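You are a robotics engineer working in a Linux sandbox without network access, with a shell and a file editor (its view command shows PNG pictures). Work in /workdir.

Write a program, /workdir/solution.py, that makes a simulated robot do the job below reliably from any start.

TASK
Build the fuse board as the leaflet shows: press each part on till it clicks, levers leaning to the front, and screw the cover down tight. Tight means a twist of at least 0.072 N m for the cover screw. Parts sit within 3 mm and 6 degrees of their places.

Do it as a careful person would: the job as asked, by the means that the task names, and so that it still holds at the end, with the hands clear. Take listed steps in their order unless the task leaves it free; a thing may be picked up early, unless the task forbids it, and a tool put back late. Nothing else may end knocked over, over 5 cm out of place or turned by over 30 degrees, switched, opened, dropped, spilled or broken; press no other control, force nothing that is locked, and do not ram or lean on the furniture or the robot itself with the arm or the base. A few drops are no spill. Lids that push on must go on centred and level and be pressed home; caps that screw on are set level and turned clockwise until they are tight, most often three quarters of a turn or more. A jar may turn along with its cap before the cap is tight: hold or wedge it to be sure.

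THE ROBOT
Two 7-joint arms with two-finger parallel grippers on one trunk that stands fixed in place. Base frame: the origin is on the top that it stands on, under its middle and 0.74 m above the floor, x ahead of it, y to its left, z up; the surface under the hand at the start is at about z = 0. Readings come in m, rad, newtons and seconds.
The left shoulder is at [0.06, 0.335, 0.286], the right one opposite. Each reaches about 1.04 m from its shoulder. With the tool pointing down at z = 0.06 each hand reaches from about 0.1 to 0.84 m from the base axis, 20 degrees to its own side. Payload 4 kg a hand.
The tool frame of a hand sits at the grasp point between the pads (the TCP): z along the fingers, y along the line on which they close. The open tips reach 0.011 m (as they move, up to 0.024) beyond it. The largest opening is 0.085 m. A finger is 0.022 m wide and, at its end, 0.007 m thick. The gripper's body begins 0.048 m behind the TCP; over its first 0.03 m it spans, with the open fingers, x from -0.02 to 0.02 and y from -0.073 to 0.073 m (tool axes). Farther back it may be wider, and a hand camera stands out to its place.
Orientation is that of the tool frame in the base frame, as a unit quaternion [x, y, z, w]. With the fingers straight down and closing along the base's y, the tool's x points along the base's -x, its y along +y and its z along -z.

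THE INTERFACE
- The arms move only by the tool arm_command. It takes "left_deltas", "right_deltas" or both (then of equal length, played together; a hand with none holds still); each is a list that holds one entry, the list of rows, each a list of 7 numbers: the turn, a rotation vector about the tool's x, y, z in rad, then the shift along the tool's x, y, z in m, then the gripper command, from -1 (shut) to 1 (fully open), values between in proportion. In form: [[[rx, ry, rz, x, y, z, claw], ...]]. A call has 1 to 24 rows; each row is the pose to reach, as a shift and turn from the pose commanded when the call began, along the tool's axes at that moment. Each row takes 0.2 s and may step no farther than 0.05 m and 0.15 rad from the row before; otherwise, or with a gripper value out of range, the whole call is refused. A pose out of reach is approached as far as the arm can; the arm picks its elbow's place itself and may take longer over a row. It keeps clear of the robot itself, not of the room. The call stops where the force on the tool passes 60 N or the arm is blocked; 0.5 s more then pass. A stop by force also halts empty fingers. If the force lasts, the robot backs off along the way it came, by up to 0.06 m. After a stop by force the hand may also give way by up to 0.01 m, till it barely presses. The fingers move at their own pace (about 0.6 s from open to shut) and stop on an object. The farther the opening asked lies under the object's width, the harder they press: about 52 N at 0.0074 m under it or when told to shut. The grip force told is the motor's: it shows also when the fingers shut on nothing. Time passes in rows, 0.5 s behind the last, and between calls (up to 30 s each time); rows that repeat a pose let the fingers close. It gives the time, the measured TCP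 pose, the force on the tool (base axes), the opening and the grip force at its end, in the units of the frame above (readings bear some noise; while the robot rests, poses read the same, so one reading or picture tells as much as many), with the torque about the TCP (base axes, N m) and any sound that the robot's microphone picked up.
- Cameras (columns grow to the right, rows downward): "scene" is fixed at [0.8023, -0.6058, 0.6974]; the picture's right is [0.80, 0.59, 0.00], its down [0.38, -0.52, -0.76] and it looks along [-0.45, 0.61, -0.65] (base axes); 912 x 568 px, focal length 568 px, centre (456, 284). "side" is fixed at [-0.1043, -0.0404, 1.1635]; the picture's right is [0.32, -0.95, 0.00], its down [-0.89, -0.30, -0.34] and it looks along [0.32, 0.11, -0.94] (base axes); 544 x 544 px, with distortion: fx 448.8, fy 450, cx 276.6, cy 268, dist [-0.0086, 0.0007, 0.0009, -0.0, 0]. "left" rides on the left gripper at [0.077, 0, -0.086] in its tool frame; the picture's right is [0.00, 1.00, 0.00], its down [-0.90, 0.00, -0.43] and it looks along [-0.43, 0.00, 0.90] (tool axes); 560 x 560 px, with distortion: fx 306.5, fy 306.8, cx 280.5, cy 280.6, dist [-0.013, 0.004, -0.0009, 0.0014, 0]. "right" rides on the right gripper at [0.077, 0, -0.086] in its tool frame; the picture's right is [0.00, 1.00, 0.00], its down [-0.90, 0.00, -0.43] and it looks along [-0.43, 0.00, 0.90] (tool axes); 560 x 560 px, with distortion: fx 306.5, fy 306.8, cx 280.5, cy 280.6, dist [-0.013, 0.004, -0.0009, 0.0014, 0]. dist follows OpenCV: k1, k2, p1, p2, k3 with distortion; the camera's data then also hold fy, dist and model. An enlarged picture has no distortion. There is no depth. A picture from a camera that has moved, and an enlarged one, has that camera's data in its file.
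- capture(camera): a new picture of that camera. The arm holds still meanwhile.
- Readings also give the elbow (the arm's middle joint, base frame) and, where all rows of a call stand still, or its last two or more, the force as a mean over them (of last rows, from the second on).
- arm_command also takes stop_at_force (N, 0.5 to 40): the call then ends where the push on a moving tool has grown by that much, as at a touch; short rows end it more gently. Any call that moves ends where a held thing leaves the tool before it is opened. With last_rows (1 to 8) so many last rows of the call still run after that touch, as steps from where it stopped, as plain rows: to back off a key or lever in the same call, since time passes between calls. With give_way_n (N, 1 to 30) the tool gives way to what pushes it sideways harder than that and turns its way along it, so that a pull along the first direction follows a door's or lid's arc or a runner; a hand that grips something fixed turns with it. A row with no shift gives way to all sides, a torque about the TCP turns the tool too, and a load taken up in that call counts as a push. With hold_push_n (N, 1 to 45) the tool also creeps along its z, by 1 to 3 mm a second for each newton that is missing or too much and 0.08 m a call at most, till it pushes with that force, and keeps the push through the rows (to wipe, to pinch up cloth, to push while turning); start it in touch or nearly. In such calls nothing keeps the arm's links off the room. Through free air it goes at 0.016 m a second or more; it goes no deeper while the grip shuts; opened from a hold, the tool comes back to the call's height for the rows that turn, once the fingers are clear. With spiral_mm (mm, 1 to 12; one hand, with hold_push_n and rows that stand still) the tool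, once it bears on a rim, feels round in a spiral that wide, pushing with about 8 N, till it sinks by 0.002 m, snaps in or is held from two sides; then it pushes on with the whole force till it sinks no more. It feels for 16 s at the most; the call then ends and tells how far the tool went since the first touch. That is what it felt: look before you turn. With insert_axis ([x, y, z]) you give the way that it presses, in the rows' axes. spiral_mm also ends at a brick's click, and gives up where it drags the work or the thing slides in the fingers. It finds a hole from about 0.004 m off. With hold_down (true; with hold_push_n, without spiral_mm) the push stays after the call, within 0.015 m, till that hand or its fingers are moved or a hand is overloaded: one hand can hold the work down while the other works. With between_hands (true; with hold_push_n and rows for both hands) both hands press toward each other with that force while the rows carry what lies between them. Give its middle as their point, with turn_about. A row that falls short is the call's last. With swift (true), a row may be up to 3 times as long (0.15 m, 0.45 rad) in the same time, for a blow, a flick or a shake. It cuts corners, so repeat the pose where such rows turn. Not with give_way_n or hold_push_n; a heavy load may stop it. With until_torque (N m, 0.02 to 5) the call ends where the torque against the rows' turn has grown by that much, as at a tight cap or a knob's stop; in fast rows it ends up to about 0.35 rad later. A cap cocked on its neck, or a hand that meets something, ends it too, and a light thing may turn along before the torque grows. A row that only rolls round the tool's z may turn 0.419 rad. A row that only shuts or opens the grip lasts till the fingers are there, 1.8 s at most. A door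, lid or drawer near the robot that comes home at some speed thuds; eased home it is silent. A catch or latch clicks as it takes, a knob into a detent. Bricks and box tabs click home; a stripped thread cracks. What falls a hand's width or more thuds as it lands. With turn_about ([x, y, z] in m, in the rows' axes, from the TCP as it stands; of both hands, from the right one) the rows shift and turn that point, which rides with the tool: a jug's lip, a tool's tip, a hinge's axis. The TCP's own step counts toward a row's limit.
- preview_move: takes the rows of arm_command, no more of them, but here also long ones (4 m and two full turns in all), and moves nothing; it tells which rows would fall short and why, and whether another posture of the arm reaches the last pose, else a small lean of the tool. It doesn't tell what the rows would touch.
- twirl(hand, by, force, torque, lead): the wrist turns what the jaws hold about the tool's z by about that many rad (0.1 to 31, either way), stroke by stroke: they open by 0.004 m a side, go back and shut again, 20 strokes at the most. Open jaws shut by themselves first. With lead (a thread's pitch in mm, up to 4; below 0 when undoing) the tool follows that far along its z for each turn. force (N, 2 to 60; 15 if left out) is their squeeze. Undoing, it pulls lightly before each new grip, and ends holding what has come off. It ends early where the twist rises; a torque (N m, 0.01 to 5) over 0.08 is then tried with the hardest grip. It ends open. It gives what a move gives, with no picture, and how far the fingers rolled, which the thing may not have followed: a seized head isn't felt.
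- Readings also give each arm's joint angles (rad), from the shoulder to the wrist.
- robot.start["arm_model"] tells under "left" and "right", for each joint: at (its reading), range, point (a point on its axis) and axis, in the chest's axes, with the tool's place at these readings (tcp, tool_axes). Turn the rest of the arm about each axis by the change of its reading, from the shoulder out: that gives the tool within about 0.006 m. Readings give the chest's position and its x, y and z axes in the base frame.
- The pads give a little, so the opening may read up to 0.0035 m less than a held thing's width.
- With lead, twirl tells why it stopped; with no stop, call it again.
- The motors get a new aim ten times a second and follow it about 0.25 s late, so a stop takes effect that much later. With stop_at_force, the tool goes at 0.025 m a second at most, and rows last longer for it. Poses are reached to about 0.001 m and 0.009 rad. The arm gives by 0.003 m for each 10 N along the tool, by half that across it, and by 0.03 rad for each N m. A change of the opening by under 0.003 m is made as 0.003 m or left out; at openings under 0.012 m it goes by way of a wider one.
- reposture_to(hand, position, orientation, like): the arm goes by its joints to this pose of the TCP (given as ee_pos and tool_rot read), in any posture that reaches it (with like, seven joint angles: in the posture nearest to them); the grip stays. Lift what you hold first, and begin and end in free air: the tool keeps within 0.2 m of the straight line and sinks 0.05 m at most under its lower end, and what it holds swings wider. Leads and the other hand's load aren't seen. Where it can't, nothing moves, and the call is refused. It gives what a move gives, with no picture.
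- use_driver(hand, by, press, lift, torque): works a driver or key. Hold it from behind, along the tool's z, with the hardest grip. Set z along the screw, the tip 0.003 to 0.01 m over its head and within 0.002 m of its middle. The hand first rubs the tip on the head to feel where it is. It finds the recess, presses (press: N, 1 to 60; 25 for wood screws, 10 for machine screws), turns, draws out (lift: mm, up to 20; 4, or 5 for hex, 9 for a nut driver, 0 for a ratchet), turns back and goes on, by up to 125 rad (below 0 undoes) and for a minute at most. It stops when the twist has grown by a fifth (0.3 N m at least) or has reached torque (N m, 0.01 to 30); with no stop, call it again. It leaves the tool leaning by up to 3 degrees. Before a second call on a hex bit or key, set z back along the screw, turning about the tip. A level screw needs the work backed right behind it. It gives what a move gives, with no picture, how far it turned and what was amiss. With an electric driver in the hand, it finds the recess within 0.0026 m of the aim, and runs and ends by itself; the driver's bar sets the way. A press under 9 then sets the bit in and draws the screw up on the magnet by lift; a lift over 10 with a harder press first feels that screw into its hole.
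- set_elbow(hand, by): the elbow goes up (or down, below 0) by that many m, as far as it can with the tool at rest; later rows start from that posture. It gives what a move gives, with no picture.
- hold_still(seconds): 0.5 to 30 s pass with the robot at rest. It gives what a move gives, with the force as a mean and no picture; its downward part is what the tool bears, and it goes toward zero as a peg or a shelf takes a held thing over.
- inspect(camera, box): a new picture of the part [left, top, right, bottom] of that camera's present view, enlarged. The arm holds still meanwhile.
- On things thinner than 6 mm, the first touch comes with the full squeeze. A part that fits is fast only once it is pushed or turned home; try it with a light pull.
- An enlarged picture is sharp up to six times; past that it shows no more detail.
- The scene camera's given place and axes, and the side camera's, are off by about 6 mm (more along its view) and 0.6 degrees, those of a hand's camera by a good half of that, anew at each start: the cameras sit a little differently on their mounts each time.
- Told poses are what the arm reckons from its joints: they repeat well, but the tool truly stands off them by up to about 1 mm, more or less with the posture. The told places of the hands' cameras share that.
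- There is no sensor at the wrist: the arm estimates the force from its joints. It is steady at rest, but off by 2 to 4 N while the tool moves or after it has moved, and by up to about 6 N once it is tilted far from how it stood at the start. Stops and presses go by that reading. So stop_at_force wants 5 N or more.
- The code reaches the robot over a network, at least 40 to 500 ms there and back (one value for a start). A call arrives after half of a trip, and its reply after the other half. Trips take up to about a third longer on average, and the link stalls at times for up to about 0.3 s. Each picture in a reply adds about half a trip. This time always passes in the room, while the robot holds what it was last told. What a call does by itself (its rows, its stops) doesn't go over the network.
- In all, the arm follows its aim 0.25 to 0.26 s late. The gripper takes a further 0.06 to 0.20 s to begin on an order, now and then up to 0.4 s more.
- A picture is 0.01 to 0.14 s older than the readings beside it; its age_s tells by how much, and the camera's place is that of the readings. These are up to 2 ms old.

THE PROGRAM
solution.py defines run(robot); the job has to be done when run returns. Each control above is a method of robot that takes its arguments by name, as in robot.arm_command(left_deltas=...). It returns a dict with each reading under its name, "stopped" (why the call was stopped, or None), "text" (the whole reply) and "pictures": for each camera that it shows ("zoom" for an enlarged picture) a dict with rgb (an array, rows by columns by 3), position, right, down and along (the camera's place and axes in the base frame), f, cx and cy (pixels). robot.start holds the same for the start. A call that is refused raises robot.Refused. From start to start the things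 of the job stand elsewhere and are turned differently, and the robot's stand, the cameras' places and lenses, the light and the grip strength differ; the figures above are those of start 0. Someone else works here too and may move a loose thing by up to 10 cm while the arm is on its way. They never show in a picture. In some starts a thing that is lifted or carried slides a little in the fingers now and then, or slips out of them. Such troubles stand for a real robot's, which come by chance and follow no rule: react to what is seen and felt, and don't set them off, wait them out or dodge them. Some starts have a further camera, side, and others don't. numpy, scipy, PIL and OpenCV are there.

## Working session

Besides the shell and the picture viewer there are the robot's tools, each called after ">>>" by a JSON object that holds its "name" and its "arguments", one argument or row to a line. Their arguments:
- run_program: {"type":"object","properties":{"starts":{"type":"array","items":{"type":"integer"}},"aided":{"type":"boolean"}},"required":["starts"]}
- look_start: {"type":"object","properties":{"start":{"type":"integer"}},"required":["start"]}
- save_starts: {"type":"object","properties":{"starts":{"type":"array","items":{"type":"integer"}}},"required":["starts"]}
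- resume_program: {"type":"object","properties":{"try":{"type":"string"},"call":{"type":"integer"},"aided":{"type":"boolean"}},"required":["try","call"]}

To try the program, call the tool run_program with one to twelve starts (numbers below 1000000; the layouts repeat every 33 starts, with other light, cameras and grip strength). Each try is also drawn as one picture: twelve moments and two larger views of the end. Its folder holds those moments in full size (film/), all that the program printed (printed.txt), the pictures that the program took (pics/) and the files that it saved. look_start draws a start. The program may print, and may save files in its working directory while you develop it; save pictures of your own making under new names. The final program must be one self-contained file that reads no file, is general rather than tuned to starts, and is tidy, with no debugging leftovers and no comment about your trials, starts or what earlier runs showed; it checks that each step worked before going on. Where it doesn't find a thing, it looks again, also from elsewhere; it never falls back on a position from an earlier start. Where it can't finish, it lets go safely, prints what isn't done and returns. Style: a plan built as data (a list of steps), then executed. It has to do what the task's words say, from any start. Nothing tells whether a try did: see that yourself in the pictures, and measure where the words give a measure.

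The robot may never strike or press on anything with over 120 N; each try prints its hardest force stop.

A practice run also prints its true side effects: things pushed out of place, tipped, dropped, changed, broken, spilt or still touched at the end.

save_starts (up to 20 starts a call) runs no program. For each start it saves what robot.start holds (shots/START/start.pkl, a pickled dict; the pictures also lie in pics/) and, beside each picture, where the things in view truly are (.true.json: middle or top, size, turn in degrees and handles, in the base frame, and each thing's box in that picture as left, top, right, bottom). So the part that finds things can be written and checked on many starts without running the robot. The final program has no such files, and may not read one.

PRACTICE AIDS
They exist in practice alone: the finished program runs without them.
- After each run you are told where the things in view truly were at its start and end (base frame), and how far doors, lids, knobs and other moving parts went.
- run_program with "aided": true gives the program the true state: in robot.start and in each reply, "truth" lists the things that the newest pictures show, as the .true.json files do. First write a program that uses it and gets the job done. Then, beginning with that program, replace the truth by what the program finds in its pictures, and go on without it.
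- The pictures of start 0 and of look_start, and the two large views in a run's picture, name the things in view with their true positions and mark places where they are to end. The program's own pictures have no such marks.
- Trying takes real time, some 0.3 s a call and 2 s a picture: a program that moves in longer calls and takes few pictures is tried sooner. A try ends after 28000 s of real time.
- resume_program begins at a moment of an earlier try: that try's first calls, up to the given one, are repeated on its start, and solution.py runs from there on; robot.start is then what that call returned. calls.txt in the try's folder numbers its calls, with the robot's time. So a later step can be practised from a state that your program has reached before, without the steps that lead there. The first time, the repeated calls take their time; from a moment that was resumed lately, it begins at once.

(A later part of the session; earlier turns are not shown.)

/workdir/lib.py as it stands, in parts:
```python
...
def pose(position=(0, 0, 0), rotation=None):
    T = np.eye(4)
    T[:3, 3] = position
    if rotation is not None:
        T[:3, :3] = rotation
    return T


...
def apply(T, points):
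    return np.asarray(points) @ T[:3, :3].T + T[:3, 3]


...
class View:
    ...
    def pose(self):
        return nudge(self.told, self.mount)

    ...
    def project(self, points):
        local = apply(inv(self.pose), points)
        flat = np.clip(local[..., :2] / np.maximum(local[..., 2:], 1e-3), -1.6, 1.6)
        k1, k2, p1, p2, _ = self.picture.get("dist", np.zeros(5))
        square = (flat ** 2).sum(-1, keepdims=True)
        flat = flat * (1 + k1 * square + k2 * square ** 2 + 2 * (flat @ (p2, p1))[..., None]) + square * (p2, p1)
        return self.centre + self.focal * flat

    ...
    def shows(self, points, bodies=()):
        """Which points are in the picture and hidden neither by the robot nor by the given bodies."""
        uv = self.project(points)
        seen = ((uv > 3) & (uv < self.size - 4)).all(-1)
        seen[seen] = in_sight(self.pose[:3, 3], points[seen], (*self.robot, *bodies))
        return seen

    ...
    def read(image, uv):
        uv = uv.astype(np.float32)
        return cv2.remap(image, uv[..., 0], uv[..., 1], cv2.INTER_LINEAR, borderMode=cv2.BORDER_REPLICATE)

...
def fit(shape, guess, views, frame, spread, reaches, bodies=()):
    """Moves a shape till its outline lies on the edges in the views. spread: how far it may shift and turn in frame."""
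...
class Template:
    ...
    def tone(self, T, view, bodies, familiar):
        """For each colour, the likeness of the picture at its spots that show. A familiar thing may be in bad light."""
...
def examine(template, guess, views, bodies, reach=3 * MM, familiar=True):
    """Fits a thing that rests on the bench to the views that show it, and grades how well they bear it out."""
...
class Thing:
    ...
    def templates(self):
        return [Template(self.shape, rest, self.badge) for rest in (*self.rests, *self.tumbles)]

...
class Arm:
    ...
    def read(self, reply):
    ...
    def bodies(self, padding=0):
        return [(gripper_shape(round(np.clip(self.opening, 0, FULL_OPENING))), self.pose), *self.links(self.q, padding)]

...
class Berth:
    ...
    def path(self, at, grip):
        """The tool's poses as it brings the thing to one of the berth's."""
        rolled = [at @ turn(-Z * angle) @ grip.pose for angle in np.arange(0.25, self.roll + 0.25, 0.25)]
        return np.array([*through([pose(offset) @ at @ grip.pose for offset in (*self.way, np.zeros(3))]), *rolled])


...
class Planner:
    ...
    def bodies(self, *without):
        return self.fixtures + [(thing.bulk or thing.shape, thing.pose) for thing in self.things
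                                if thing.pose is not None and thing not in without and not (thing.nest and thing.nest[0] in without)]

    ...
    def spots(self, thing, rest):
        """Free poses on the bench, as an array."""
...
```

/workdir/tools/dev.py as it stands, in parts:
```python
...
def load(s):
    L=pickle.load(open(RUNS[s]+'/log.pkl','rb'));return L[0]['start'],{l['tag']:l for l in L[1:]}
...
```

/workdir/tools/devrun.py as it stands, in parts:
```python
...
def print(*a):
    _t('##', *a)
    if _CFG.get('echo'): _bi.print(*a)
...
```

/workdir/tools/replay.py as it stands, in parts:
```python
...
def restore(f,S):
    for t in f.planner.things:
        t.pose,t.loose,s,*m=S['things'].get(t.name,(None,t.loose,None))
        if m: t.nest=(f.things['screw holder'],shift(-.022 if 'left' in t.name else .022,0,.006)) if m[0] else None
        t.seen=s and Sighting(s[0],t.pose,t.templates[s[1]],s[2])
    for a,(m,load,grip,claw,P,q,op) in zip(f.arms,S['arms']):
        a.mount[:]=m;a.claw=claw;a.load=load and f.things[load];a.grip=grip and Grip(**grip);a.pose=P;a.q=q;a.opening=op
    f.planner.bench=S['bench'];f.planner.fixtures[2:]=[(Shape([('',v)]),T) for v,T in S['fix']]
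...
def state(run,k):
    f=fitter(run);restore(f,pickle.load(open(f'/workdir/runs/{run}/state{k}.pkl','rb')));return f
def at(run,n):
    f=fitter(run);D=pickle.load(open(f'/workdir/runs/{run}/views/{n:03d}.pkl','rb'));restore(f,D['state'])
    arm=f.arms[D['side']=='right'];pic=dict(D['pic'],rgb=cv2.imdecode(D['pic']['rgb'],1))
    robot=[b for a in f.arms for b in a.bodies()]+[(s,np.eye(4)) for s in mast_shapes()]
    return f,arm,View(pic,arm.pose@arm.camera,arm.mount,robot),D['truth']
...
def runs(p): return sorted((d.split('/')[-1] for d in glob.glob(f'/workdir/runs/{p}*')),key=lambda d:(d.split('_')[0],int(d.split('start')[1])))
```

```bash
cd /workdir; cat src/c_shapes.py src/z_plan.py; cat tmp/d25.py tmp/d26.py tools/repics.py
```

```text
# ---------------------------------------------------------------- the shapes of the things, in mm

PITCH = 18
RAIL_Y = -10
SCREW_X = 123
HOLDER_X = 22
TRAY_X, TRAY_Y = 58, 66
SLOTS = {"dark": (-90, 1), "green": (-72, 1), "yellow": (-54, 1), "grey": (-36, 1), "blue": (-18, 1),
         "purple": (0, 1), "black": (27, 2), "orange": (54, 1), "red": (81, 2)}


def box_shape():
    """The open box: x to the right, y to the back, the origin on the bench between the two screw posts."""
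    solids = [block("grey", both(140), both(95), (0, 5)), block("", both(105), both(17.4, RAIL_Y), (14, 15))]
    for k, tray in ((-1, "green"), (1, "blue")):
        x = k * TRAY_X
        solids += [block("", both(140), (k * 95, k * 92), (0, 46.3)), block("", (k * 140, k * 137), both(95), (0, 46.3)),
                   hull("dark", block("", (k * 100, k * 107), both(17.4, RAIL_Y), (5, 29)),
                        block("", (k * 101.3, k * 107), both(17.4, RAIL_Y), (5, 31))),
                   block("dark", both(47.7, x), both(11.7, TRAY_Y), (0, 30.5)),
                   block("", both(7, k * SCREW_X), both(7), (0, 56)),
                   rod("brass", k * SCREW_X, 0, 7, (56, 74), 12), rod("", k * SCREW_X, 0, 3.3, (60, 74.05), 8)]
        for j in (-1, 1):
            solids += [block(tray, both(47.7, x), (TRAY_Y + j * 11.7, TRAY_Y + j * 9), (30.5, 36.3)),
                       block(tray, (x + j * 47.7, x + j * 45), both(11.7, TRAY_Y), (30.5, 36.3)),
                       hull("", block("", (k * 140, k * 128), (j * 95, j * 83), (0, 70.5)),
                            block("", (k * 137, k * 131), (j * 92, j * 86), (0, 74)))]
    solids += [block("dark", both(4.8, x), both(5.8, -62), (0, 51.5)) for x in (-67, 13)]
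    solids += [block(colour, both(width * PITCH / 2 - 0.7, x), (33, 51), (0, 5.1)) for colour, (x, width) in SLOTS.items()]
    solids += [block("line", both(0.5, (i - 5.5) * PITCH), (-85, 33), (0, 5.05)) for i in range(12)]
    return Shape(solids)


def module_shape(colour):
    """A module that stands on its feet, its lever leaning to -y."""
    width = SLOTS[colour][1]
    half, body = width * PITCH / 2 - 0.2, "dark" if colour == "dark" else "white"
    solids = [block(body, both(half), both(41), (6, 50)), block(body, both(half), both(22.5), (6, 72))]
    for k in (-1, 1):
        solids.append(hull(body, block("", both(half), (k * 17.8, k * 41), (3, 7)),
                           block("", both(half - 1.2), (k * 20.4, k * 39.9), (0, 3))))
    for x in (np.arange(width) - (width - 1) / 2) * PITCH:
        solids += [rod("hole", x, -31, 3.9, (40, 50.05), 8), rod("steel", x, 32, 3.1, (40, 50.3), 8)]
    if colour == "orange":
        solids.append(block(colour, both(half - 1.1), (-20.7, 10.9), (70, 74.3)))
    elif colour != "dark":
        solids += [block(colour, both(half - 0.9), (-21.6, 11 if colour != "black" else 1), (70, 72.2)),
                   prism(colour, both(half - 2), [(-12, 72), (1, 72), (-17, 82), (-12, 82)])]
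    return Shape(solids)


def bar_shape(colour):
    return Shape([hull(colour, block("", both(44), both(8), (1.2, 16)), block("", both(42.8), both(6.8), (0, 1))),
                  block("brass", both(41), both(4.6), (5, 24)), *(rod("steel", x, 0, 3.1, (20, 24.7), 8) for x in range(-35, 36, 10))])


def busbar_shape():
    solids = [block("cream", both(54), (-14.7, -5), (0, 19))]
    for x in (np.arange(6) - 2.5) * PITCH:
        solids += [block("copper", both(3.5, x), (-6, 14.5), (7.5, 9)), rod("copper", x, 11, 2.3, (0, 8), 6)]
    return Shape(solids)


def cover_shape():
    solids = [block("", both(99.4), (-74, -40), (35, 37.1)),
              ("yellow", np.array([(x, y, z) for x, y in ((-17.7, 42), (17.7, 42), (0, 73)) for z in (35, 37.1)]) * MM)]
    for k in (-1, 1):
        solids += [block("white", both(144.5), (k * 99.5, RAIL_Y + k * 26), (34, 37)),
                   block("white", (k * 144.5, k * 102.5), both(99.5), (34, 37)),
                   block("white", (k * 144.5, k * 141.5), both(99.5), (0, 37)),
                   block("white", both(144.5), (k * 99.5, k * 96.5), (0, 37)),
                   block("", both(103.6), (RAIL_Y + k * 24.9, RAIL_Y + k * 27.8), (37, 50)),
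                   block("", (k * 103.6, k * 101.3), both(27.8, RAIL_Y), (37, 50)),
                   rod("hole", k * SCREW_X, 0, 3.4, (35, 37.05), 12)]
    return Shape(solids)


def screw_shape():
    return Shape([rod("metal", 0, 0, 2.45, (0, 16), 12), rod("metal", 0, 0, (4.4, 4.4, 3.5), (15.5, 18.2, 20), 16)])


def disc_shape(radius):
    return Shape([rod("", 0, 0, radius, (-0.1, 0), 16)])


def holder_shape(screws=()):
    """The wooden block in which the screws wait, with their heads as marks."""
    return Shape([block("timber", both(40), both(18), (0, 15)), *(rod("steel", x, 0, 4.5, (23, 26), 8) for x in screws)])


def driver_shape():
    """The screwdriver, from its tip up along z."""
    handle = [rod("green", 0, 0, (8.5, 12.9, 12.9), (102, 105.5, 127), 20), rod("dark", 0, 0, (12.9, 16.2, 16.7), (127, 146, 188), 20),
              rod("green", 0, 0, (16.7, 16.1, 13, 7), (188, 197.5, 202.5, 204.5), 20)]
    return Shape([rod("hole", 0, 0, (0.6, 2.9, 2.9), (0, 3, 13.5), 8), rod("steel", 0, 0, 3, (13.5, 103), 12),
                  *((colour, points * (0.95, 1, 1)) for colour, points in handle)])


def leaflet_shape():
    """The leaning card with its lower edge on the x axis."""
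    return Shape([prism("paper", both(210), [(0, 0), (1, 0), (153, 265), (154, 265)])])


def leaflet_bulk():
    """The card together with the stand behind it."""
    return Shape([prism("", both(212), [(-2, 0), (195, 0), (151, 267), (195, 267)])])


# ---------------------------------------------------------------- the plan

MODULES = {"isolator": "red", "surge module": "orange", "earth leakage trip": "black", "purple breaker": "purple",
           "blue breaker": "blue", "grey breaker": "grey", "yellow breaker": "yellow", "green breaker": "green", "blank": "dark"}
SCREWS = {"left screw": -SCREW_X, "right screw": SCREW_X}
INTO_TRAY = [(0, 0, 60), (0, 0, 10)]
ONTO_RAIL = [(-5, 0, 92), (-5, 0, 30), (-0.2, 0, 25), (0, 0, 11)]
TRIES = 10


def make_things():
    holder = Thing("screw holder", holder_shape((-HOLDER_X, HOLDER_X)), [UPRIGHT], bulk=holder_shape(), loose=False, part=False)
    return [Thing("box", box_shape(), [UPRIGHT], loose=False),
            holder, screw("left screw", holder, -HOLDER_X), screw("right screw", holder, HOLDER_X),
            Thing("leaflet", leaflet_shape(), [shift(y=-95 * MM)], bulk=leaflet_bulk(), loose=False, part=False),
            *itertools.starmap(module, MODULES.items()), bar("green bar", "green"), bar("blue bar", "blue"), busbar(), cover(), driver()]


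def make_plan():
    """The steps in the leaflet's order: a label, what to do, and with what. Places are in mm in the frame of the box."""
    plan = [("find everything", Fitter.survey, {})]
    plan += [(f"press on the {name}", Fitter.press_on, dict(name=name, place=(x, TRAY_Y, 30.5), way=INTO_TRAY, twins=[UPRIGHT, HALF_TURN]))
             for name, x in (("green bar", -TRAY_X), ("blue bar", TRAY_X))]
    plan += [(f"press on the {name}", Fitter.press_on, dict(name=name, place=(SLOTS[colour][0], RAIL_Y, 9), way=ONTO_RAIL))
             for name, colour in MODULES.items()]
    plan += [("press on the busbar", Fitter.press_on, dict(name="busbar", place=(-27, -52, 51.5), way=[(0, 0, 50), (0, 0, 12)])),
             ("put on the cover", Fitter.put_on_cover, dict(name="cover", place=(0, 0, 40), way=[(0, 0, 62), (0, 0, 38)]))]
    plan += [(f"set the {name} in its hole", Fitter.set_screw, dict(name=name, hole=(x, 0, COVER_TOP), way=[(0, 0, 40), (0, 0, 12)]))
             for name, x in SCREWS.items()]
    plan += [(f"tighten the {name}", Fitter.tighten, dict(name=name, way=[(0, 0, 28), (0, 0, 9)])) for name in SCREWS]
    return plan + [("put the screwdriver back", Fitter.put_back, dict(name="screwdriver")), ("take the hands away", Fitter.withdraw, {})]


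def carry_out(fitter, action, arguments):
    """Does one step, taking it up again after each snag."""
    for arm in fitter.arms:
        arm.errand, arm.shunned = None, []
    for attempt in range(TRIES):
        try:
            if attempt:
                fitter.hands.take_stock()
            return action(fitter, **arguments)
        except Snag as snag:
            print(f"  {snag}")
    raise Stuck("it went wrong too often")


def run(robot):
    fitter, plan = Fitter(robot, make_things()), make_plan()
    for index, (label, action, arguments) in enumerate(plan):
        print(label)
        try:
            carry_out(fitter, action, arguments)
        except Exception as reason:
            fitter.give_up()
            print(f"Stopped: {reason}. Not done: {'; '.join(step[0] for step in plan[index:])}.")
            return
    print("The fuse board is built.")
import sys; sys.path.insert(0,'/workdir/tools')
from repics import *
f=fitter('051_start204'); V=picviews('050_start204',f); it=iter(V); S=f.scout; cur={}
for a in f.arms: a.rise=lambda h:None
def look(arm,*a): n,ar,v=cur.pop('v',None) or next(it); print('look',n,ar.side,arm.side); return v
S.look=look; f.pilot.travel=lambda *a,**k:True
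def ov(arms,*a,**k): cur['v']=next(it); return cur['v'][1]
f.pilot.overlook=ov
def stop(t,*a): print('SEARCH',t.name); raise Stuck
S.search=stop
try: S.survey()
except Stuck: pass
for t in f.planner.things: print(t.name,t.pose is not None and (t.middle*1000,round(yaw_of(t.pose)/DEG),t.seen and round(t.seen.grade,2)))
ims=[draw(v,[(t.shape,t.pose) for t in f.planner.things if t.pose is not None]) for n,a,v in (V[1],V[6],V[11],V[13])]
cv2.imwrite('tmp/o.png',np.vstack([np.hstack(ims[:2]),np.hstack(ims[2:])]))
import sys; sys.path.insert(0,'/workdir/tools')
from replay import *
for run in runs('04[6-9]')+runs('051'):
    try: S=pickle.load(open(f'/workdir/runs/{run}/state1.pkl','rb'))
    except Exception: continue
    s=int(run.split('start')[1])%33; T=truth(s); th=S['things']
    L=th['leaflet'][0]; m=apply(L,leaflet_shape().middle); t=T.get('leaflet')
    d=(m-t['centre'])@L[:3,:3]*1000 if t else None
    g=sorted((v[2][0],k) for k,v in th.items() if v[2])
    print(run,'leaf',d.round(0) if t else None,t and round(wrap(yaw_of(L)-t['turn']*DEG if 'turn' in t else 0)/DEG,1),'%.2f'%th['leaflet'][2][0],'drv %.2f'%th['screwdriver'][2][0],[(k,round(float(x),2)) for x,k in g if x<0.45 and k not in('screwdriver','leaflet')])
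print(T['leaflet'])
from replay import *
def picviews(run,f):
    """views of a final-build run, rebuilt from its pics/ (hand and mast as the only occluders)"""
    out=[]
    for p in sorted(glob.glob(f'/workdir/runs/{run}/pics/*.png'),key=lambda p:int(os.path.basename(p).split('_')[0])):
        n,cam=os.path.basename(p)[:-4].split('_')[:2]
        if int(n)==0: continue
        j=json.load(open(p[:-4]+'.json')); j['rgb']=cv2.imread(p)[:,:,::-1].copy()
        told=pose(j['position'],Rotation.from_matrix(np.column_stack([j[k] for k in('right','down','along')])).as_matrix())
        if cam not in('left','right'): out.append((int(n),None,View(j,told,np.zeros(6)))); continue
        arm=f.arms[cam=='right']
        out.append((int(n),arm,View(j,told,arm.mount,[(gripper_shape(85),told@inv(arm.camera))]+[(s,np.eye(4)) for s in mast_shapes()])))
    return out
```

```bash
cd /workdir; cat tools/replay.py; cat tools/devrun.py; cat src/e_things.py
```

```text
from dev import *
TN={'green bar':'green terminal bar','blue bar':'blue terminal bar','isolator':'main isolator','blank':'blank module','cover':'fuse board cover','screwdriver':'green screwdriver'}
_F={}
def restore(f,S):
    for t in f.planner.things:
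        t.pose,t.loose,s,*m=S['things'].get(t.name,(None,t.loose,None))
        if m: t.nest=(f.things['screw holder'],shift(-.022 if 'left' in t.name else .022,0,.006)) if m[0] else None
        t.seen=s and Sighting(s[0],t.pose,t.templates[s[1]],s[2])
    for a,(m,load,grip,claw,P,q,op) in zip(f.arms,S['arms']):
        a.mount[:]=m;a.claw=claw;a.load=load and f.things[load];a.grip=grip and Grip(**grip);a.pose=P;a.q=q;a.opening=op
    f.planner.bench=S['bench'];f.planner.fixtures[2:]=[(Shape([('',v)]),T) for v,T in S['fix']]
def fitter(run):
    if run not in _F:
        st=pickle.load(open(f'/workdir/runs/{run}/start.pkl','rb'))
        _F[run]=Fitter(type('R',(),dict(start=st)),make_things())
    return _F[run]
def state(run,k):
    f=fitter(run);restore(f,pickle.load(open(f'/workdir/runs/{run}/state{k}.pkl','rb')));return f
def at(run,n):
    f=fitter(run);D=pickle.load(open(f'/workdir/runs/{run}/views/{n:03d}.pkl','rb'));restore(f,D['state'])
    arm=f.arms[D['side']=='right'];pic=dict(D['pic'],rgb=cv2.imdecode(D['pic']['rgb'],1))
    robot=[b for a in f.arms for b in a.bodies()]+[(s,np.eye(4)) for s in mast_shapes()]
    return f,arm,View(pic,arm.pose@arm.camera,arm.mount,robot),D['truth']
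def nviews(run): return len(glob.glob(f'/workdir/runs/{run}/views/*.pkl'))
def tru(T,name): 
    t=T.get(TN.get(name,name));return t and np.array(t['centre'])
def runs(p): return sorted((d.split('/')[-1] for d in glob.glob(f'/workdir/runs/{p}*')),key=lambda d:(d.split('_')[0],int(d.split('start')[1])))


# ================================================================ development harness
import pickle as _pk, time as _tm, os as _os, sys as _sys, traceback as _tb, builtins as _bi, resource as _rs
_CFG = eval(open('/workdir/tmp/cfg.txt').read())
_LOG = open('trace.txt', 'w'); _ST = dict(calls=0, t=0.0, pic=None, truth={}, fitter=None); _VIEWS = []
np.set_printoptions(precision=1, suppress=True, linewidth=200)
def _t(*a): _bi.print(f"[{_ST['calls']} {_ST['t']:.0f}s]", *a, file=_LOG, flush=True)
def print(*a):
    _t('##', *a)
    if _CFG.get('echo'): _bi.print(*a)
class _Spy:
    def __init__(s, r): s.r, s.Refused, s.start = r, r.Refused, r.start
    def __getattr__(s, n):
        def f(**k):
            _ST['calls'] += 1
            o = getattr(s.r, n)(**k); _ST['t'] = o.get('time_s', _ST['t'])
            for t in o.get('truth') or []: _ST['truth'][t['name']] = t
            side = k.get('hand') or k.get('camera') or ('left' if 'left_deltas' in k else 'right')
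            if side not in ('left', 'right'): return o
            _ST.setdefault('tz', []).append(o.get(side + '_wrist_torque', [0] * 3)[2])
            rows = k.get(side + '_deltas', [[]])[0]
            extra = [l for l in o['text'].split('\n') if not l.startswith(('left_', 'right_', 'chest', 'time_s', 'left j', 'right j'))]
            if n not in ('capture', 'inspect'):
                _t(' ', side[0], n.replace('arm_command', 'mv'), len(rows), {a: b for a, b in k.items() if a not in ('left_deltas', 'right_deltas', 'hand', 'position', 'orientation', 'like')} or '',
                   np.array(o[side + '_ee_pos']) * 1000, 'F', np.array(o[side + '_ft_force']), 'op %.1f' % (o[side + '_opening'] * 1000), 'g', o[side + '_gripper_force'], *(['Tz %.2f' % o[side + '_wrist_torque'][2]] if 'hold_push_n' in k else []),
                   *(['q', np.array(o[side + '_joint angles'])] if len(rows) > 6 and not k.get('stop_at_force') or not rows else []), *extra)
            return o
        return f
def _wrap(cls, name, after):
    old = getattr(cls, name)
    def new(self, *a, **k):
        t = _tm.process_time(); r = old(self, *a, **k); after(self, r, _tm.process_time() - t, *a, **k); return r
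    setattr(cls, name, new)
def _state(f):
    return dict(things={t.name: (t.pose, t.loose, t.seen and (t.seen.grade, next(i for i, x in enumerate(t.templates) if x is t.seen.template), t.seen.shown), t.nest is not None, t.home) for t in f.planner.things},
                arms=[(a.mount.copy(), a.load and a.load.name, a.grip and vars(a.grip), a.claw, a.pose, a.q, a.opening) for a in f.arms], bench=f.planner.bench,
                fix=[(s.vertices, T) for s, T in f.planner.fixtures[2:]], calls=_ST['calls'], extra={k: v for k, v in vars(f).items() if isinstance(v, (dict, set)) and k != 'things'})
def _restore(f, S):
    for t in f.planner.things:
        t.pose, t.loose, s, nest, t.home = S['things'][t.name]; t.nest = t.nest if nest else None
        t.seen = s and Sighting(s[0], t.pose, t.templates[s[1]], s[2])
    for a, (m, load, grip, claw, *_) in zip(f.arms, S['arms']):
        a.mount[:] = m; a.claw = claw; a.load = load and f.things[load]; a.grip = grip and Grip(**grip)
    f.planner.bench = S['bench']; f.planner.fixtures += [(Shape([('', v)]), T) for v, T in S['fix']]; _ST['calls'] = S['calls']; vars(f).update(S.get('extra', {}))
def _looked(self, v, dt, arm, *a, **k):
    _t('  look', arm.side, len(_VIEWS)); _VIEWS.append(0)
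    pic = dict(v.picture, rgb=cv2.imencode('.png', v.picture['rgb'])[1])
    _pk.dump(dict(pic=pic, side=arm.side, state=_state(_ST['fitter']), truth=dict(_ST['truth'])), open('views/%03d.pkl' % (len(_VIEWS) - 1), 'wb'))
def _found(self, r, dt, things, *a, **k): _t('  find %.1fs' % dt, *[f"{t.name}:{t.seen.grade:.2f}@{t.middle * 1000}" if t in r else t.name + ':NONE' for t in things])
def _sensed(self, r, dt, arm, *a, **k):
    near = min(arm.load.grips, key=lambda g: np.dot(gap(g.pose, arm.grip.pose), (1, .03))); D = inv(near.pose @ shift(z=.02)) @ arm.grip.pose @ shift(z=.02)
    _t('  in hand %.1fs' % dt, arm.load.name, 'support %.2f' % r, D[:3, 3] * 1000, rotvec(D) / DEG)
_wrap(Scout, 'look', _looked); _wrap(Scout, 'find', _found); _wrap(Scout, 'sense_load', _sensed)
_wrap(Scout, 'anchor', lambda s, r, dt, v, t: _ST.setdefault('anch', []).append('None' if r is None else str((apply(r, t.middle) - t.middle) @ t.pose[:3, :3] * 1000)))
_oldinit = Landing.__init__
def _init(self, *a, **k): _ST['L'] = self; _oldinit(self, *a, **k); _t('  helper', self.helper and (self.helper.side, (self.helper.pose[:3, 2] @ self.target[:3, :3]).round(1)))
Landing.__init__ = _init
def _gauged(s, r, dt, holder, views, anchor):
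    thing = holder.load
    T = _ST['L'].target if 'L' in _ST else thing.pose; B = s.box.pose[:3, :3]; tr = _ST['truth'].get(_TN.get(thing.name, thing.name))
    _t('  gauge' if holder else '## seat', '%.2f' % r.support, (r.pose - T)[:3, 3] @ B * 1000, rotvec(r.pose @ inv(T)) @ B / DEG, 'anch', *_ST.pop('anch', []),
       *(['true', (tr['centre'] - apply(T, thing.shape.middle)) @ B * 1000] if tr else []))
_TN = {'green bar': 'green terminal bar', 'blue bar': 'blue terminal bar', 'isolator': 'main isolator', 'blank': 'blank module', 'cover': 'fuse board cover', 'screwdriver': 'green screwdriver'}
_wrap(Scout, 'gauge', _gauged)
def _seated(s, r, dt):
    B = s.scout.box.pose[:3, :3]; tr = _ST['truth'].get('fuse board cover')
    _t('## seat', (s.thing.pose - s.target)[:3, 3] @ B * 1000, rotvec(s.thing.pose @ inv(s.target)) @ B / DEG, *(['true', (tr['centre'] - apply(s.target, s.thing.shape.middle)) @ B * 1000] if tr else []))
_wrap(Landing, 'check_seat', _seated)
_wrap(Landing, 'touch', lambda s, r, dt, *a: _t('## touched' if s.thing.name == 'cover' else '  touched', '%.1f' % (s.height * 1000)))
_wrap(Scout, 'sight', lambda s, r, dt, t, v, sp, *a: sp[2] == 0 and _t('  sight', t.name, '%.2f' % r.support))
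_wrap(Scout, 'centre', lambda s, r, dt, *a: _t('  centre', r[0][:3, 3] * 1000, '%.2f' % r[1]))
_wrap(Winder, 'stroke', lambda s, r, dt, *a: _t('  stroke %.0f' % (r[0] / DEG), r[1], 'seats', len(s.seats), 'tip', (s.tip - s.head) * 1000, 'head', round((s.head[2] - s.top) * 1000, 1), 'recess', (s.recess() - s.head)[:2] * 1000))
_wrap(Winder, 'push', lambda s, r, dt, n: n > 2 and _t('  landed', (s.tip - s.head) * 1000))
_wrap(Winder, 'wind', lambda s, r, dt, *a: _t('## wound', len(s.twists), 'max %.2f' % (max(_ST['tz'][-4:]) - np.median(s.twists))))
_wrap(Scout, 'calibrate', lambda s, r, dt, *a: _t('  cal', s.box.pose[:2, 3] * 1000, *[a.mount * 1000 for a in s.planner.arms]))
_wrap(Planner, 'route', lambda s, r, dt, *a: (r is None or dt > 1.5) and _t('  route %.1fs' % dt, 'NONE' if r is None else len(r)))
_wrap(Hands, 'approach', lambda s, r, dt, *a: _t('  approach %.1fs' % dt, r and (r[0].side, r[1].width, round(r[1].cost, 2), round(math.degrees(math.acos(min(1, -r[0].pose[2, 2])))))))
_carry = carry_out
def run(robot):
    _os.makedirs('views', exist_ok=True); t0 = _tm.time(); spy = _Spy(robot); first = 0; start = int(_os.getcwd().split('start')[-1])
    if 'resume' in _CFG:
        d, first = _CFG['resume']; spy.start = {**_pk.load(open(f'/workdir/runs/{d}/start.pkl', 'rb')), **{k: v for k, v in robot.start.items() if k != 'pictures'}}
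    _pk.dump(_pk.load(open(f'/workdir/runs/{d}/start.pkl', 'rb')) if first else dict(robot.start), open('start.pkl', 'wb'))
    f = _ST['fitter'] = Fitter(spy, make_things()); plan = make_plan(); snags = 0
    if first:
        o = _pk.load(open('start.pkl', 'rb'))
        for a in f.arms: a.camera = Arm(type('R', (), dict(start=o)), a.side).camera
        _restore(f, _pk.load(open(f'/workdir/runs/{d}/state{first}.pkl', 'rb')))
    try:
        if 'exp' in _CFG: return experiment(f, robot)
        for i, (label, action, arguments) in enumerate(plan):
            if i < first: continue
            _pk.dump(_state(f), open(f'state{i}.pkl', 'wb'))
            if i not in _CFG.get('steps', range(99)): continue
            if i >= _CFG.get('until', 99): break
            print('STEP', i, label); _carry(f, action, arguments)
        _t('## END')
    except Stuck as e:
        _t('## STUCK', e); _bi.print('STUCK', e)
        if hasattr(f, 'give_up'): f.give_up()
    except Exception: _t('## CRASH', _tb.format_exc()); _bi.print('CRASH')
    _t('## cpu %.0f wall %.0f mem %d' % (_tm.process_time(), _tm.time() - t0, _rs.getrusage(0).ru_maxrss // 1024))


# ---------------------------------------------------------------- the things, how they lie and how they can be held

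UPRIGHT = np.eye(4)
HALF_TURN = turn(Z * math.pi)
ROUND = [turn(Z * angle * DEG) for angle in range(0, 360, 15)]


@dataclass
class Grip:
    pose: np.ndarray                # the tool in the frame of the thing
    width: int                      # mm between the pads when they hold
    ready: int                      # mm between them before and after
    cost: float


@dataclass(eq=False)
class Thing:
    name: str
    shape: Shape
    rests: list                     # the ways in which it usually lies on the bench
    grips: list = field(default_factory=list)
    tumbles: list = ()              # the ways in which it may lie after a fall
    badge: str = None               # the colour that tells it from its likes
    bulk: Shape = None              # what to keep clear of, where that is more than its shape
    mass: float = 0.0               # kg, where it matters
    pose: np.ndarray = None
    loose: bool = True
    part: bool = True               # of the fuse board, so that it needn't stay where it is
    seen: Sighting = None           # how it was last found on the bench
    home: np.ndarray = None         # where it lay when it was first picked up
    nest: tuple = None              # the thing in which it stands, and its pose in that

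    @cached_property
    def templates(self):
        return [Template(self.shape, rest, self.badge) for rest in (*self.rests, *self.tumbles)]

    def template_at(self, at):
        """The template for the way up that the thing has at a pose, or None."""
        return next((template for template in self.templates if at[2, :3] @ template.rest[2, :3] > 0.9), None)

    def reversed(self, at):
        """A pose with front and back swapped."""
        return at @ pose(self.shape.middle) @ HALF_TURN @ pose(-self.shape.middle)

    @property
    def small(self):
        """Whether it shows well only in enlarged pictures."""
        return self.shape.radius < 0.02

    @property
    def middle(self):
        return apply(self.pose, self.shape.middle)


def grips(tip, closing, approach, leans, width, spare, cost=0.0):
    """Grips whose fingertips reach down to tip (mm), leaning both ways about the closing axis, the camera on either side."""
    found = []
    for lean, k in itertools.product(sorted({*leans, *(-lean for lean in leans)}), (1, -1)):
        z = spin(closing, lean * DEG) @ approach
        aside = z - (z @ approach) * approach
        place = tip + 12 * aside - 9.5 * np.linalg.norm(aside) * approach - fingertip(width) * z
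        found.append(Grip(pose(place * MM, np.column_stack([np.cross(k * closing, z), k * closing, z])),
                          width, width + spare, cost + (lean / 50) ** 2))
    return found


def lying(shape, axis, degrees):
    """The pose of a shape that is tipped about an axis and lies on the bench, its middle over the origin."""
    tipped = turn(axis * degrees * DEG) @ pose(-shape.middle)
    return raised(tipped, -shape.lowest(tipped))


def module(name, colour):
    shape, width = module_shape(colour), SLOTS[colour][1]
    nose = [grip for x in (0, -6, 6) for grip in grips((x, 0, 52.5), Y, -Z, range(0, 91, 15), 45, 15, abs(x) / 20)]
    sides = [grip for approach in spin(X, np.arange(8) * 45 * DEG) @ Z
             for grip in grips((0, 0, 36) + 5 * approach, X, approach, (0,), width * PITCH, 15, 1.5)]
    ends = [grip for y in (-35, 35) for k in (-1, 1) for grip in grips((k * (shape.high[0] / MM - 4), y, 25), Z, k * X, (0,), 50, 15, 2.5)]
    flat, endwise = ([lying(shape, axis, k * 90) for k in (-1, 1)] for axis in (Y, X))
    rests, tumbles = ([UPRIGHT, *flat], endwise) if width > 1 else ([UPRIGHT], flat + endwise)
    return Thing(name, shape, rests, nose + sides + ends, tumbles, colour)


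def bar(name, colour):
    shape = bar_shape(colour)
    brass = [grip for x in (0, -8, 8, -16, 16) for grip in grips((x, 0, 18.3), Y, -Z, (0, 15), 9, 20, abs(x) / 30)]
    side = [grip for x in (-28, 28) for k in (-1, 1) for grip in grips((x, -5.5 * k, 12.2), Z, -k * Y, (0, 20, 40), 25, 20)]
    base = [grip for x in (-26, 26) for grip in grips((x, 0, 11), Y, Z, (0, 20), 16, 18, 1)]
    return Thing(name, shape, [lying(shape, X, 90)], brass + side + base, [UPRIGHT, lying(shape, X, 180)], colour)


def busbar():
    shape = busbar_shape()
    top = [grip for x in (0, -18, 18) for grip in grips((x, -9.85, 11), Y, -Z, (0, 15, 30, 42, 53, 62), 10, 10, abs(x) / 20)]
    edge = [grip for x in (-36, 36) for grip in grips((x, -12.5, 9.5), Z, -Y, (0, 20), 19, 16, 1)]
    under = [grip for x in (-36, 36) for grip in grips((x, -9.85, 6.5), Y, Z, (0, 20), 10, 10, 1)]
    return Thing("busbar", shape, [UPRIGHT], top + edge + under, [lying(shape, X, 90), lying(shape, X, 180)])


def cover():
    rim = [grip for x in (0, -20, 20) for grip in grips((x, RAIL_Y, 39), Y, -Z, range(0, 61, 15), 56, 18, abs(x) / 20)]
    return Thing("cover", cover_shape(), [UPRIGHT], rim, mass=0.42)


def screw(name, holder, x):
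    shape = screw_shape()
    head = [replace(grip, pose=spun @ grip.pose) for spun in ROUND[:12] for grip in grips((0, 0, 14), Y, -Z, (0, 15, 30, 45), 9, 13)]
    aslant = [grip for spare in (13, 5) for grip in grips((-2, 0, 18), Y, -X, (35, 45, 55, 65), 9, spare, 2 - spare / 13)]
    return Thing(name, shape, [], head + aslant, [lying(shape, -Y, 83), UPRIGHT], nest=(holder, shift(x * MM, 0, 6 * MM)))


def driver():
    across = [replace(grip, pose=turn(Z * roll * DEG) @ grip.pose) for roll in (0, -10, 10, -20, 20)
              for grip in grips((abs(roll) / 4 - 8, 0, 116), Y, -X, (0, 20, 40), 26, 11, abs(roll) / 25)]
    behind = grips((0, 0, 148), Y, -Z, (0,), 33, 22)
    rest = shift(z=11.5 * MM) @ turn(-Y * 86 * DEG) @ shift(z=-102 * MM)
    return Thing("screwdriver", driver_shape(), [rest], across + behind, part=False)
```

```bash
cd /workdir; cat > tmp/d27.py <<'EOF'
import sys; sys.path.insert(0,'/workdir/tools')
from replay import *
np.set_printoptions(precision=2,suppress=True)
for run in runs('051')+runs('049'):
    f=state(run,1); th=f.things['screwdriver']; P=th.pose.copy(); M=[a.mount.copy() for a in f.arms]
    S=pickle.load(open(f'/workdir/runs/{run}/state1.pkl','rb'))
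    out=[]
    for n in range(14):
        try: f,arm,v,T=at(run,n)
        except FileNotFoundError: break
        restore(f,S)
        if v.shows(apply(P,th.templates[0].rim[::3]),f.planner.bodies(th)).mean()<0.6: continue
        s=examine(th.templates[0],P,[v],f.planner.bodies(th),familiar=False)
        tones=th.templates[0].tone(s.pose,v,f.planner.bodies(th),False)
        tt={c:np.median(v.read(v.tints,v.project(apply(s.pose,sp))[None])[0],axis=0) for c,sp in th.templates[0].spots.items()}
        r=fit(th.shape,s.pose,[v],pose(th.middle),np.array([.001,.001,0,0,0,.01]),(.003,.0015))
        out.append(f"   v{n} g {s.grade:.2f} sup {r.support:.2f} "+' '.join(f"{c}:{x.mean():.2f}{tt[c]}" for c,x in tones.items()))
    print(run); print('\n'.join(out[:3]))
EOF
python tmp/d27.py
```

```text
051_start204
   v1 g 0.67 sup 0.76 dark:0.96[ 0.04 -0.04 -0.41] green:0.79[-0.35 -0.42 -0.16] steel:0.50[ 0.09 -0.12 -0.18]
   v4 g 0.41 sup 0.70 dark:0.60[ 0.07 -0.12 -0.39] green:0.60[-0.32 -0.47 -0.13] steel:0.08[ 0.15 -0.28 -0.07]
   v5 g 0.51 sup 0.78 dark:0.31[ 0.11 -0.16 -0.34] green:0.34[-0.31 -0.52 -0.11] steel:0.65[ 0.08 -0.14  0.15]
051_start300
   v1 g 0.66 sup 0.79 dark:0.96[ 0.05 -0.02 -0.43] green:0.84[-0.28 -0.27 -0.17] steel:0.36[ 0.09 -0.12 -0.25]
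   v3 g 0.50 sup 0.76 dark:0.93[ 0.05 -0.04 -0.47] green:0.86[-0.36 -0.4  -0.18] steel:0.06[ 0.09 -0.15 -0.43]
   v4 g 0.51 sup 0.83 dark:0.95[ 0.04 -0.03 -0.43] green:0.80[-0.33 -0.38 -0.17] steel:0.04[ 0.11 -0.2  -0.41]
051_start301
   v1 g 0.48 sup 0.72 green:0.84[-0.3  -0.31 -0.12] steel:0.19[ 0.12 -0.19 -0.23]
   v3 g 0.78 sup 0.83 dark:0.96[ 0.03 -0.05 -0.39] green:0.88[-0.37 -0.38 -0.11] steel:0.70[ 0.06 -0.11 -0.17]
   v4 g 0.73 sup 0.86 dark:0.98[ 0.03 -0.03 -0.35] green:0.79[-0.31 -0.35 -0.08] steel:0.41[ 0.08 -0.14 -0.24]
051_start302
   v1 g 0.58 sup 0.69 dark:0.96[ 0.04 -0.05 -0.41] green:0.88[-0.3 -0.3 -0.2] steel:0.40[ 0.1  -0.15 -0.19]
   v3 g 0.78 sup 0.80 dark:0.96[ 0.02 -0.05 -0.43] green:0.90[-0.35 -0.34 -0.12] steel:0.84[ 0.03 -0.08  0.05]
   v4 g 0.74 sup 0.77 dark:0.98[ 0.02 -0.04 -0.41] green:0.84[-0.33 -0.35 -0.12] steel:0.87[ 0.05 -0.09  0.03]
051_start303
   v1 g 0.72 sup 0.82 dark:0.96[ 0.04 -0.04 -0.43] green:0.86[-0.37 -0.41 -0.18] steel:0.47[ 0.09 -0.12 -0.22]
   v4 g 0.48 sup 0.86 dark:0.96[ 0.04 -0.04 -0.47] green:0.88[-0.36 -0.39 -0.17] steel:0.00[ 0.11 -0.19 -0.53]
   v5 g 0.82 sup 0.84 dark:0.95[ 0.04 -0.04 -0.35] green:0.85[-0.37 -0.4  -0.19] steel:0.94[ 0.02 -0.01  0.09]
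051_start304
   v0 g 0.55 sup 0.59 green:0.73[-0.25 -0.32 -0.03] steel:0.97[ 0.03 -0.03  0.14]
   v1 g 0.70 sup 0.78 dark:0.93[ 0.05 -0.05 -0.35] green:0.80[-0.35 -0.41 -0.1 ] steel:0.61[ 0.09 -0.11 -0.14]
   v4 g 0.63 sup 0.83 dark:0.94[ 0.05 -0.04 -0.42] green:0.83[-0.33 -0.37 -0.12] steel:0.21[ 0.11 -0.16 -0.33]
051_start305
   v0 g 0.70 sup 0.72 dark:0.96[ 0.04 -0.04 -0.24] green:0.90[-0.37 -0.4  -0.05] steel:0.87[0.01 0.   0.3 ]
   v1 g 0.71 sup 0.76 dark:0.96[ 0.05 -0.03 -0.31] green:0.85[-0.36 -0.39 -0.08] steel:0.73[ 0.09 -0.11 -0.09]
   v4 g 0.83 sup 0.85 dark:0.99[ 0.03 -0.04 -0.37] green:0.90[-0.35 -0.35 -0.06] steel:0.89[ 0.05 -0.09  0.03]
051_start306
   v0 g 0.75 sup 0.77 dark:0.99[ 0.05 -0.06 -0.48] green:0.81[-0.29 -0.29 -0.01] steel:0.94[ 0.01 -0.02  0.22]
   v1 g 0.78 sup 0.82 dark:0.97[ 0.04 -0.03 -0.37] green:0.86[-0.35 -0.38 -0.12] steel:0.78[ 0.08 -0.09 -0.02]
   v4 g 0.71 sup 0.82 dark:0.97[ 0.02 -0.04 -0.45] green:0.90[-0.35 -0.37 -0.16] steel:0.41[ 0.1  -0.15 -0.19]
051_start307
   v0 g 0.71 sup 0.73 dark:0.95[ 0.05 -0.04 -0.4 ] green:0.84[-0.35 -0.39 -0.13] steel:0.95[ 0.03 -0.02  0.21]
   v1 g 0.67 sup 0.74 dark:0.93[ 0.05 -0.04 -0.4 ] green:0.75[-0.32 -0.4  -0.13] steel:0.76[ 0.08 -0.09  0.  ]
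   v3 g 0.47 sup 0.83 dark:0.94[ 0.04 -0.04 -0.47] green:0.90[-0.36 -0.38 -0.18] steel:0.01[ 0.12 -0.22 -0.44]
051_start308
   v1 g 0.72 sup 0.83 dark:0.96[ 0.04 -0.04 -0.35] green:0.83[-0.35 -0.4  -0.14] steel:0.49[ 0.09 -0.13 -0.16]
   v3 g 0.47 sup 0.83 dark:0.96[ 0.03 -0.04 -0.44] green:0.90[-0.38 -0.39 -0.13] steel:0.00[ 0.11 -0.19 -0.52]
   v4 g 0.64 sup 0.85 dark:0.98[ 0.03 -0.03 -0.43] green:0.88[-0.34 -0.36 -0.14] steel:0.16[ 0.11 -0.18 -0.42]
049_start1
   v0 g 0.62 sup 0.65 green:0.90[-0.26 -0.27 -0.11] steel:0.94[ 0.01 -0.02  0.46]
   v1 g 0.84 sup 0.86 dark:0.97[ 0.04 -0.03 -0.4 ] green:0.82[-0.33 -0.37 -0.13] steel:0.99[ 0.04 -0.05  0.3 ]
   v2 g 0.42 sup 0.65 green:0.89[-0.31 -0.33 -0.19] steel:0.15[ 0.11 -0.16 -0.32]
049_start8
   v0 g 0.66 sup 0.68 dark:0.90[ 0.06 -0.06 -0.31] green:0.83[-0.36 -0.43 -0.12] steel:0.98[ 0.03 -0.04  0.05]
   v1 g 0.65 sup 0.72 dark:0.92[ 0.05 -0.05 -0.33] green:0.73[-0.33 -0.42 -0.09] steel:0.84[ 0.07 -0.1  -0.06]
   v4 g 0.52 sup 0.76 dark:0.94[ 0.04 -0.05 -0.37] green:0.80[-0.33 -0.38 -0.07] steel:0.10[ 0.09 -0.16 -0.34]
049_start9
   v0 g 0.64 sup 0.67 dark:0.98[ 0.05 -0.03 -0.43] green:0.73[-0.24 -0.3   0.02] steel:0.96[ 0.01 -0.02  0.29]
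   v1 g 0.77 sup 0.80 dark:0.98[ 0.04 -0.03 -0.36] green:0.81[-0.35 -0.39 -0.12] steel:0.87[ 0.07 -0.07  0.02]
   v4 g 0.69 sup 0.87 dark:0.98[ 0.03 -0.03 -0.45] green:0.90[-0.36 -0.36 -0.17] steel:0.25[ 0.09 -0.15 -0.27]
049_start16
   v1 g 0.75 sup 0.78 dark:0.97[ 0.04 -0.02 -0.28] green:0.83[-0.35 -0.37 -0.06] steel:0.95[ 0.03 -0.02  0.21]
   v6 g 0.81 sup 0.85 dark:0.91[ 0.05 -0.04 -0.37] green:0.80[-0.34 -0.37 -0.12] steel:0.94[ 0.04 -0.02  0.23]
   v8 g 0.61 sup 0.65 dark:0.94[ 0.05 -0.04 -0.32] green:0.91[-0.38 -0.41 -0.1 ] steel:0.76[-0.    0.03  0.38]
049_start18
   v1 g 0.41 sup 0.70 green:0.93[-0.34 -0.34 -0.08] steel:0.11[ 0.14 -0.19 -0.28]
   v3 g 0.70 sup 0.81 dark:0.95[ 0.04 -0.05 -0.41] green:0.85[-0.35 -0.36 -0.15] steel:0.44[ 0.07 -0.12 -0.25]
   v4 g 0.66 sup 0.82 dark:0.97[ 0.04 -0.03 -0.39] green:0.71[-0.31 -0.33 -0.09] steel:0.34[ 0.11 -0.17 -0.22]
049_start26
   v0 g 0.75 sup 0.77 steel:0.97[ 0.03 -0.02  0.06]
   v1 g 0.67 sup 0.82 dark:0.95[ 0.05 -0.04 -0.4 ] green:0.85[-0.4  -0.42 -0.17] steel:0.31[ 0.1  -0.15 -0.28]
   v3 g 0.44 sup 0.81 dark:0.94[ 0.05 -0.04 -0.51] green:0.89[-0.36 -0.4  -0.2 ] steel:0.00[ 0.14 -0.26 -0.22]
049_start27
   v1 g 0.40 sup 0.75 green:0.87[-0.29 -0.3  -0.11] steel:0.06[ 0.13 -0.18 -0.36]
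   v3 g 0.55 sup 0.76 dark:0.97[ 0.03 -0.04 -0.43] green:0.88[-0.36 -0.38 -0.16] steel:0.12[ 0.07 -0.13 -0.39]
   v4 g 0.66 sup 0.88 dark:0.99[ 0.03 -0.03 -0.41] green:0.79[-0.33 -0.34 -0.12] steel:0.19[ 0.09 -0.14 -0.35]
049_start55
   v1 g 0.81 sup 0.84 dark:0.98[ 0.03 -0.02 -0.34] green:0.90[-0.37 -0.37 -0.09] steel:0.83[ 0.07 -0.1  -0.  ]
   v6 g 0.81 sup 0.84 dark:0.92[ 0.04 -0.04 -0.41] green:0.80[-0.33 -0.36 -0.13] steel:0.98[ 0.03 -0.04  0.37]
   v8 g 0.55 sup 0.57 dark:0.95[ 0.04 -0.04 -0.36] green:0.85[-0.38 -0.4  -0.11] steel:0.87[ 0.   -0.    0.41]
049_start103
   v1 g 0.47 sup 0.73 green:0.89[-0.3  -0.31 -0.12] steel:0.17[ 0.12 -0.17 -0.29]
   v3 g 0.63 sup 0.83 dark:0.95[ 0.03 -0.05 -0.41] green:0.84[-0.35 -0.38 -0.13] steel:0.21[ 0.08 -0.13 -0.39]
   v4 g 0.68 sup 0.86 dark:0.97[ 0.03 -0.03 -0.36] green:0.73[-0.32 -0.35 -0.1 ] steel:0.29[ 0.1  -0.15 -0.24]
```

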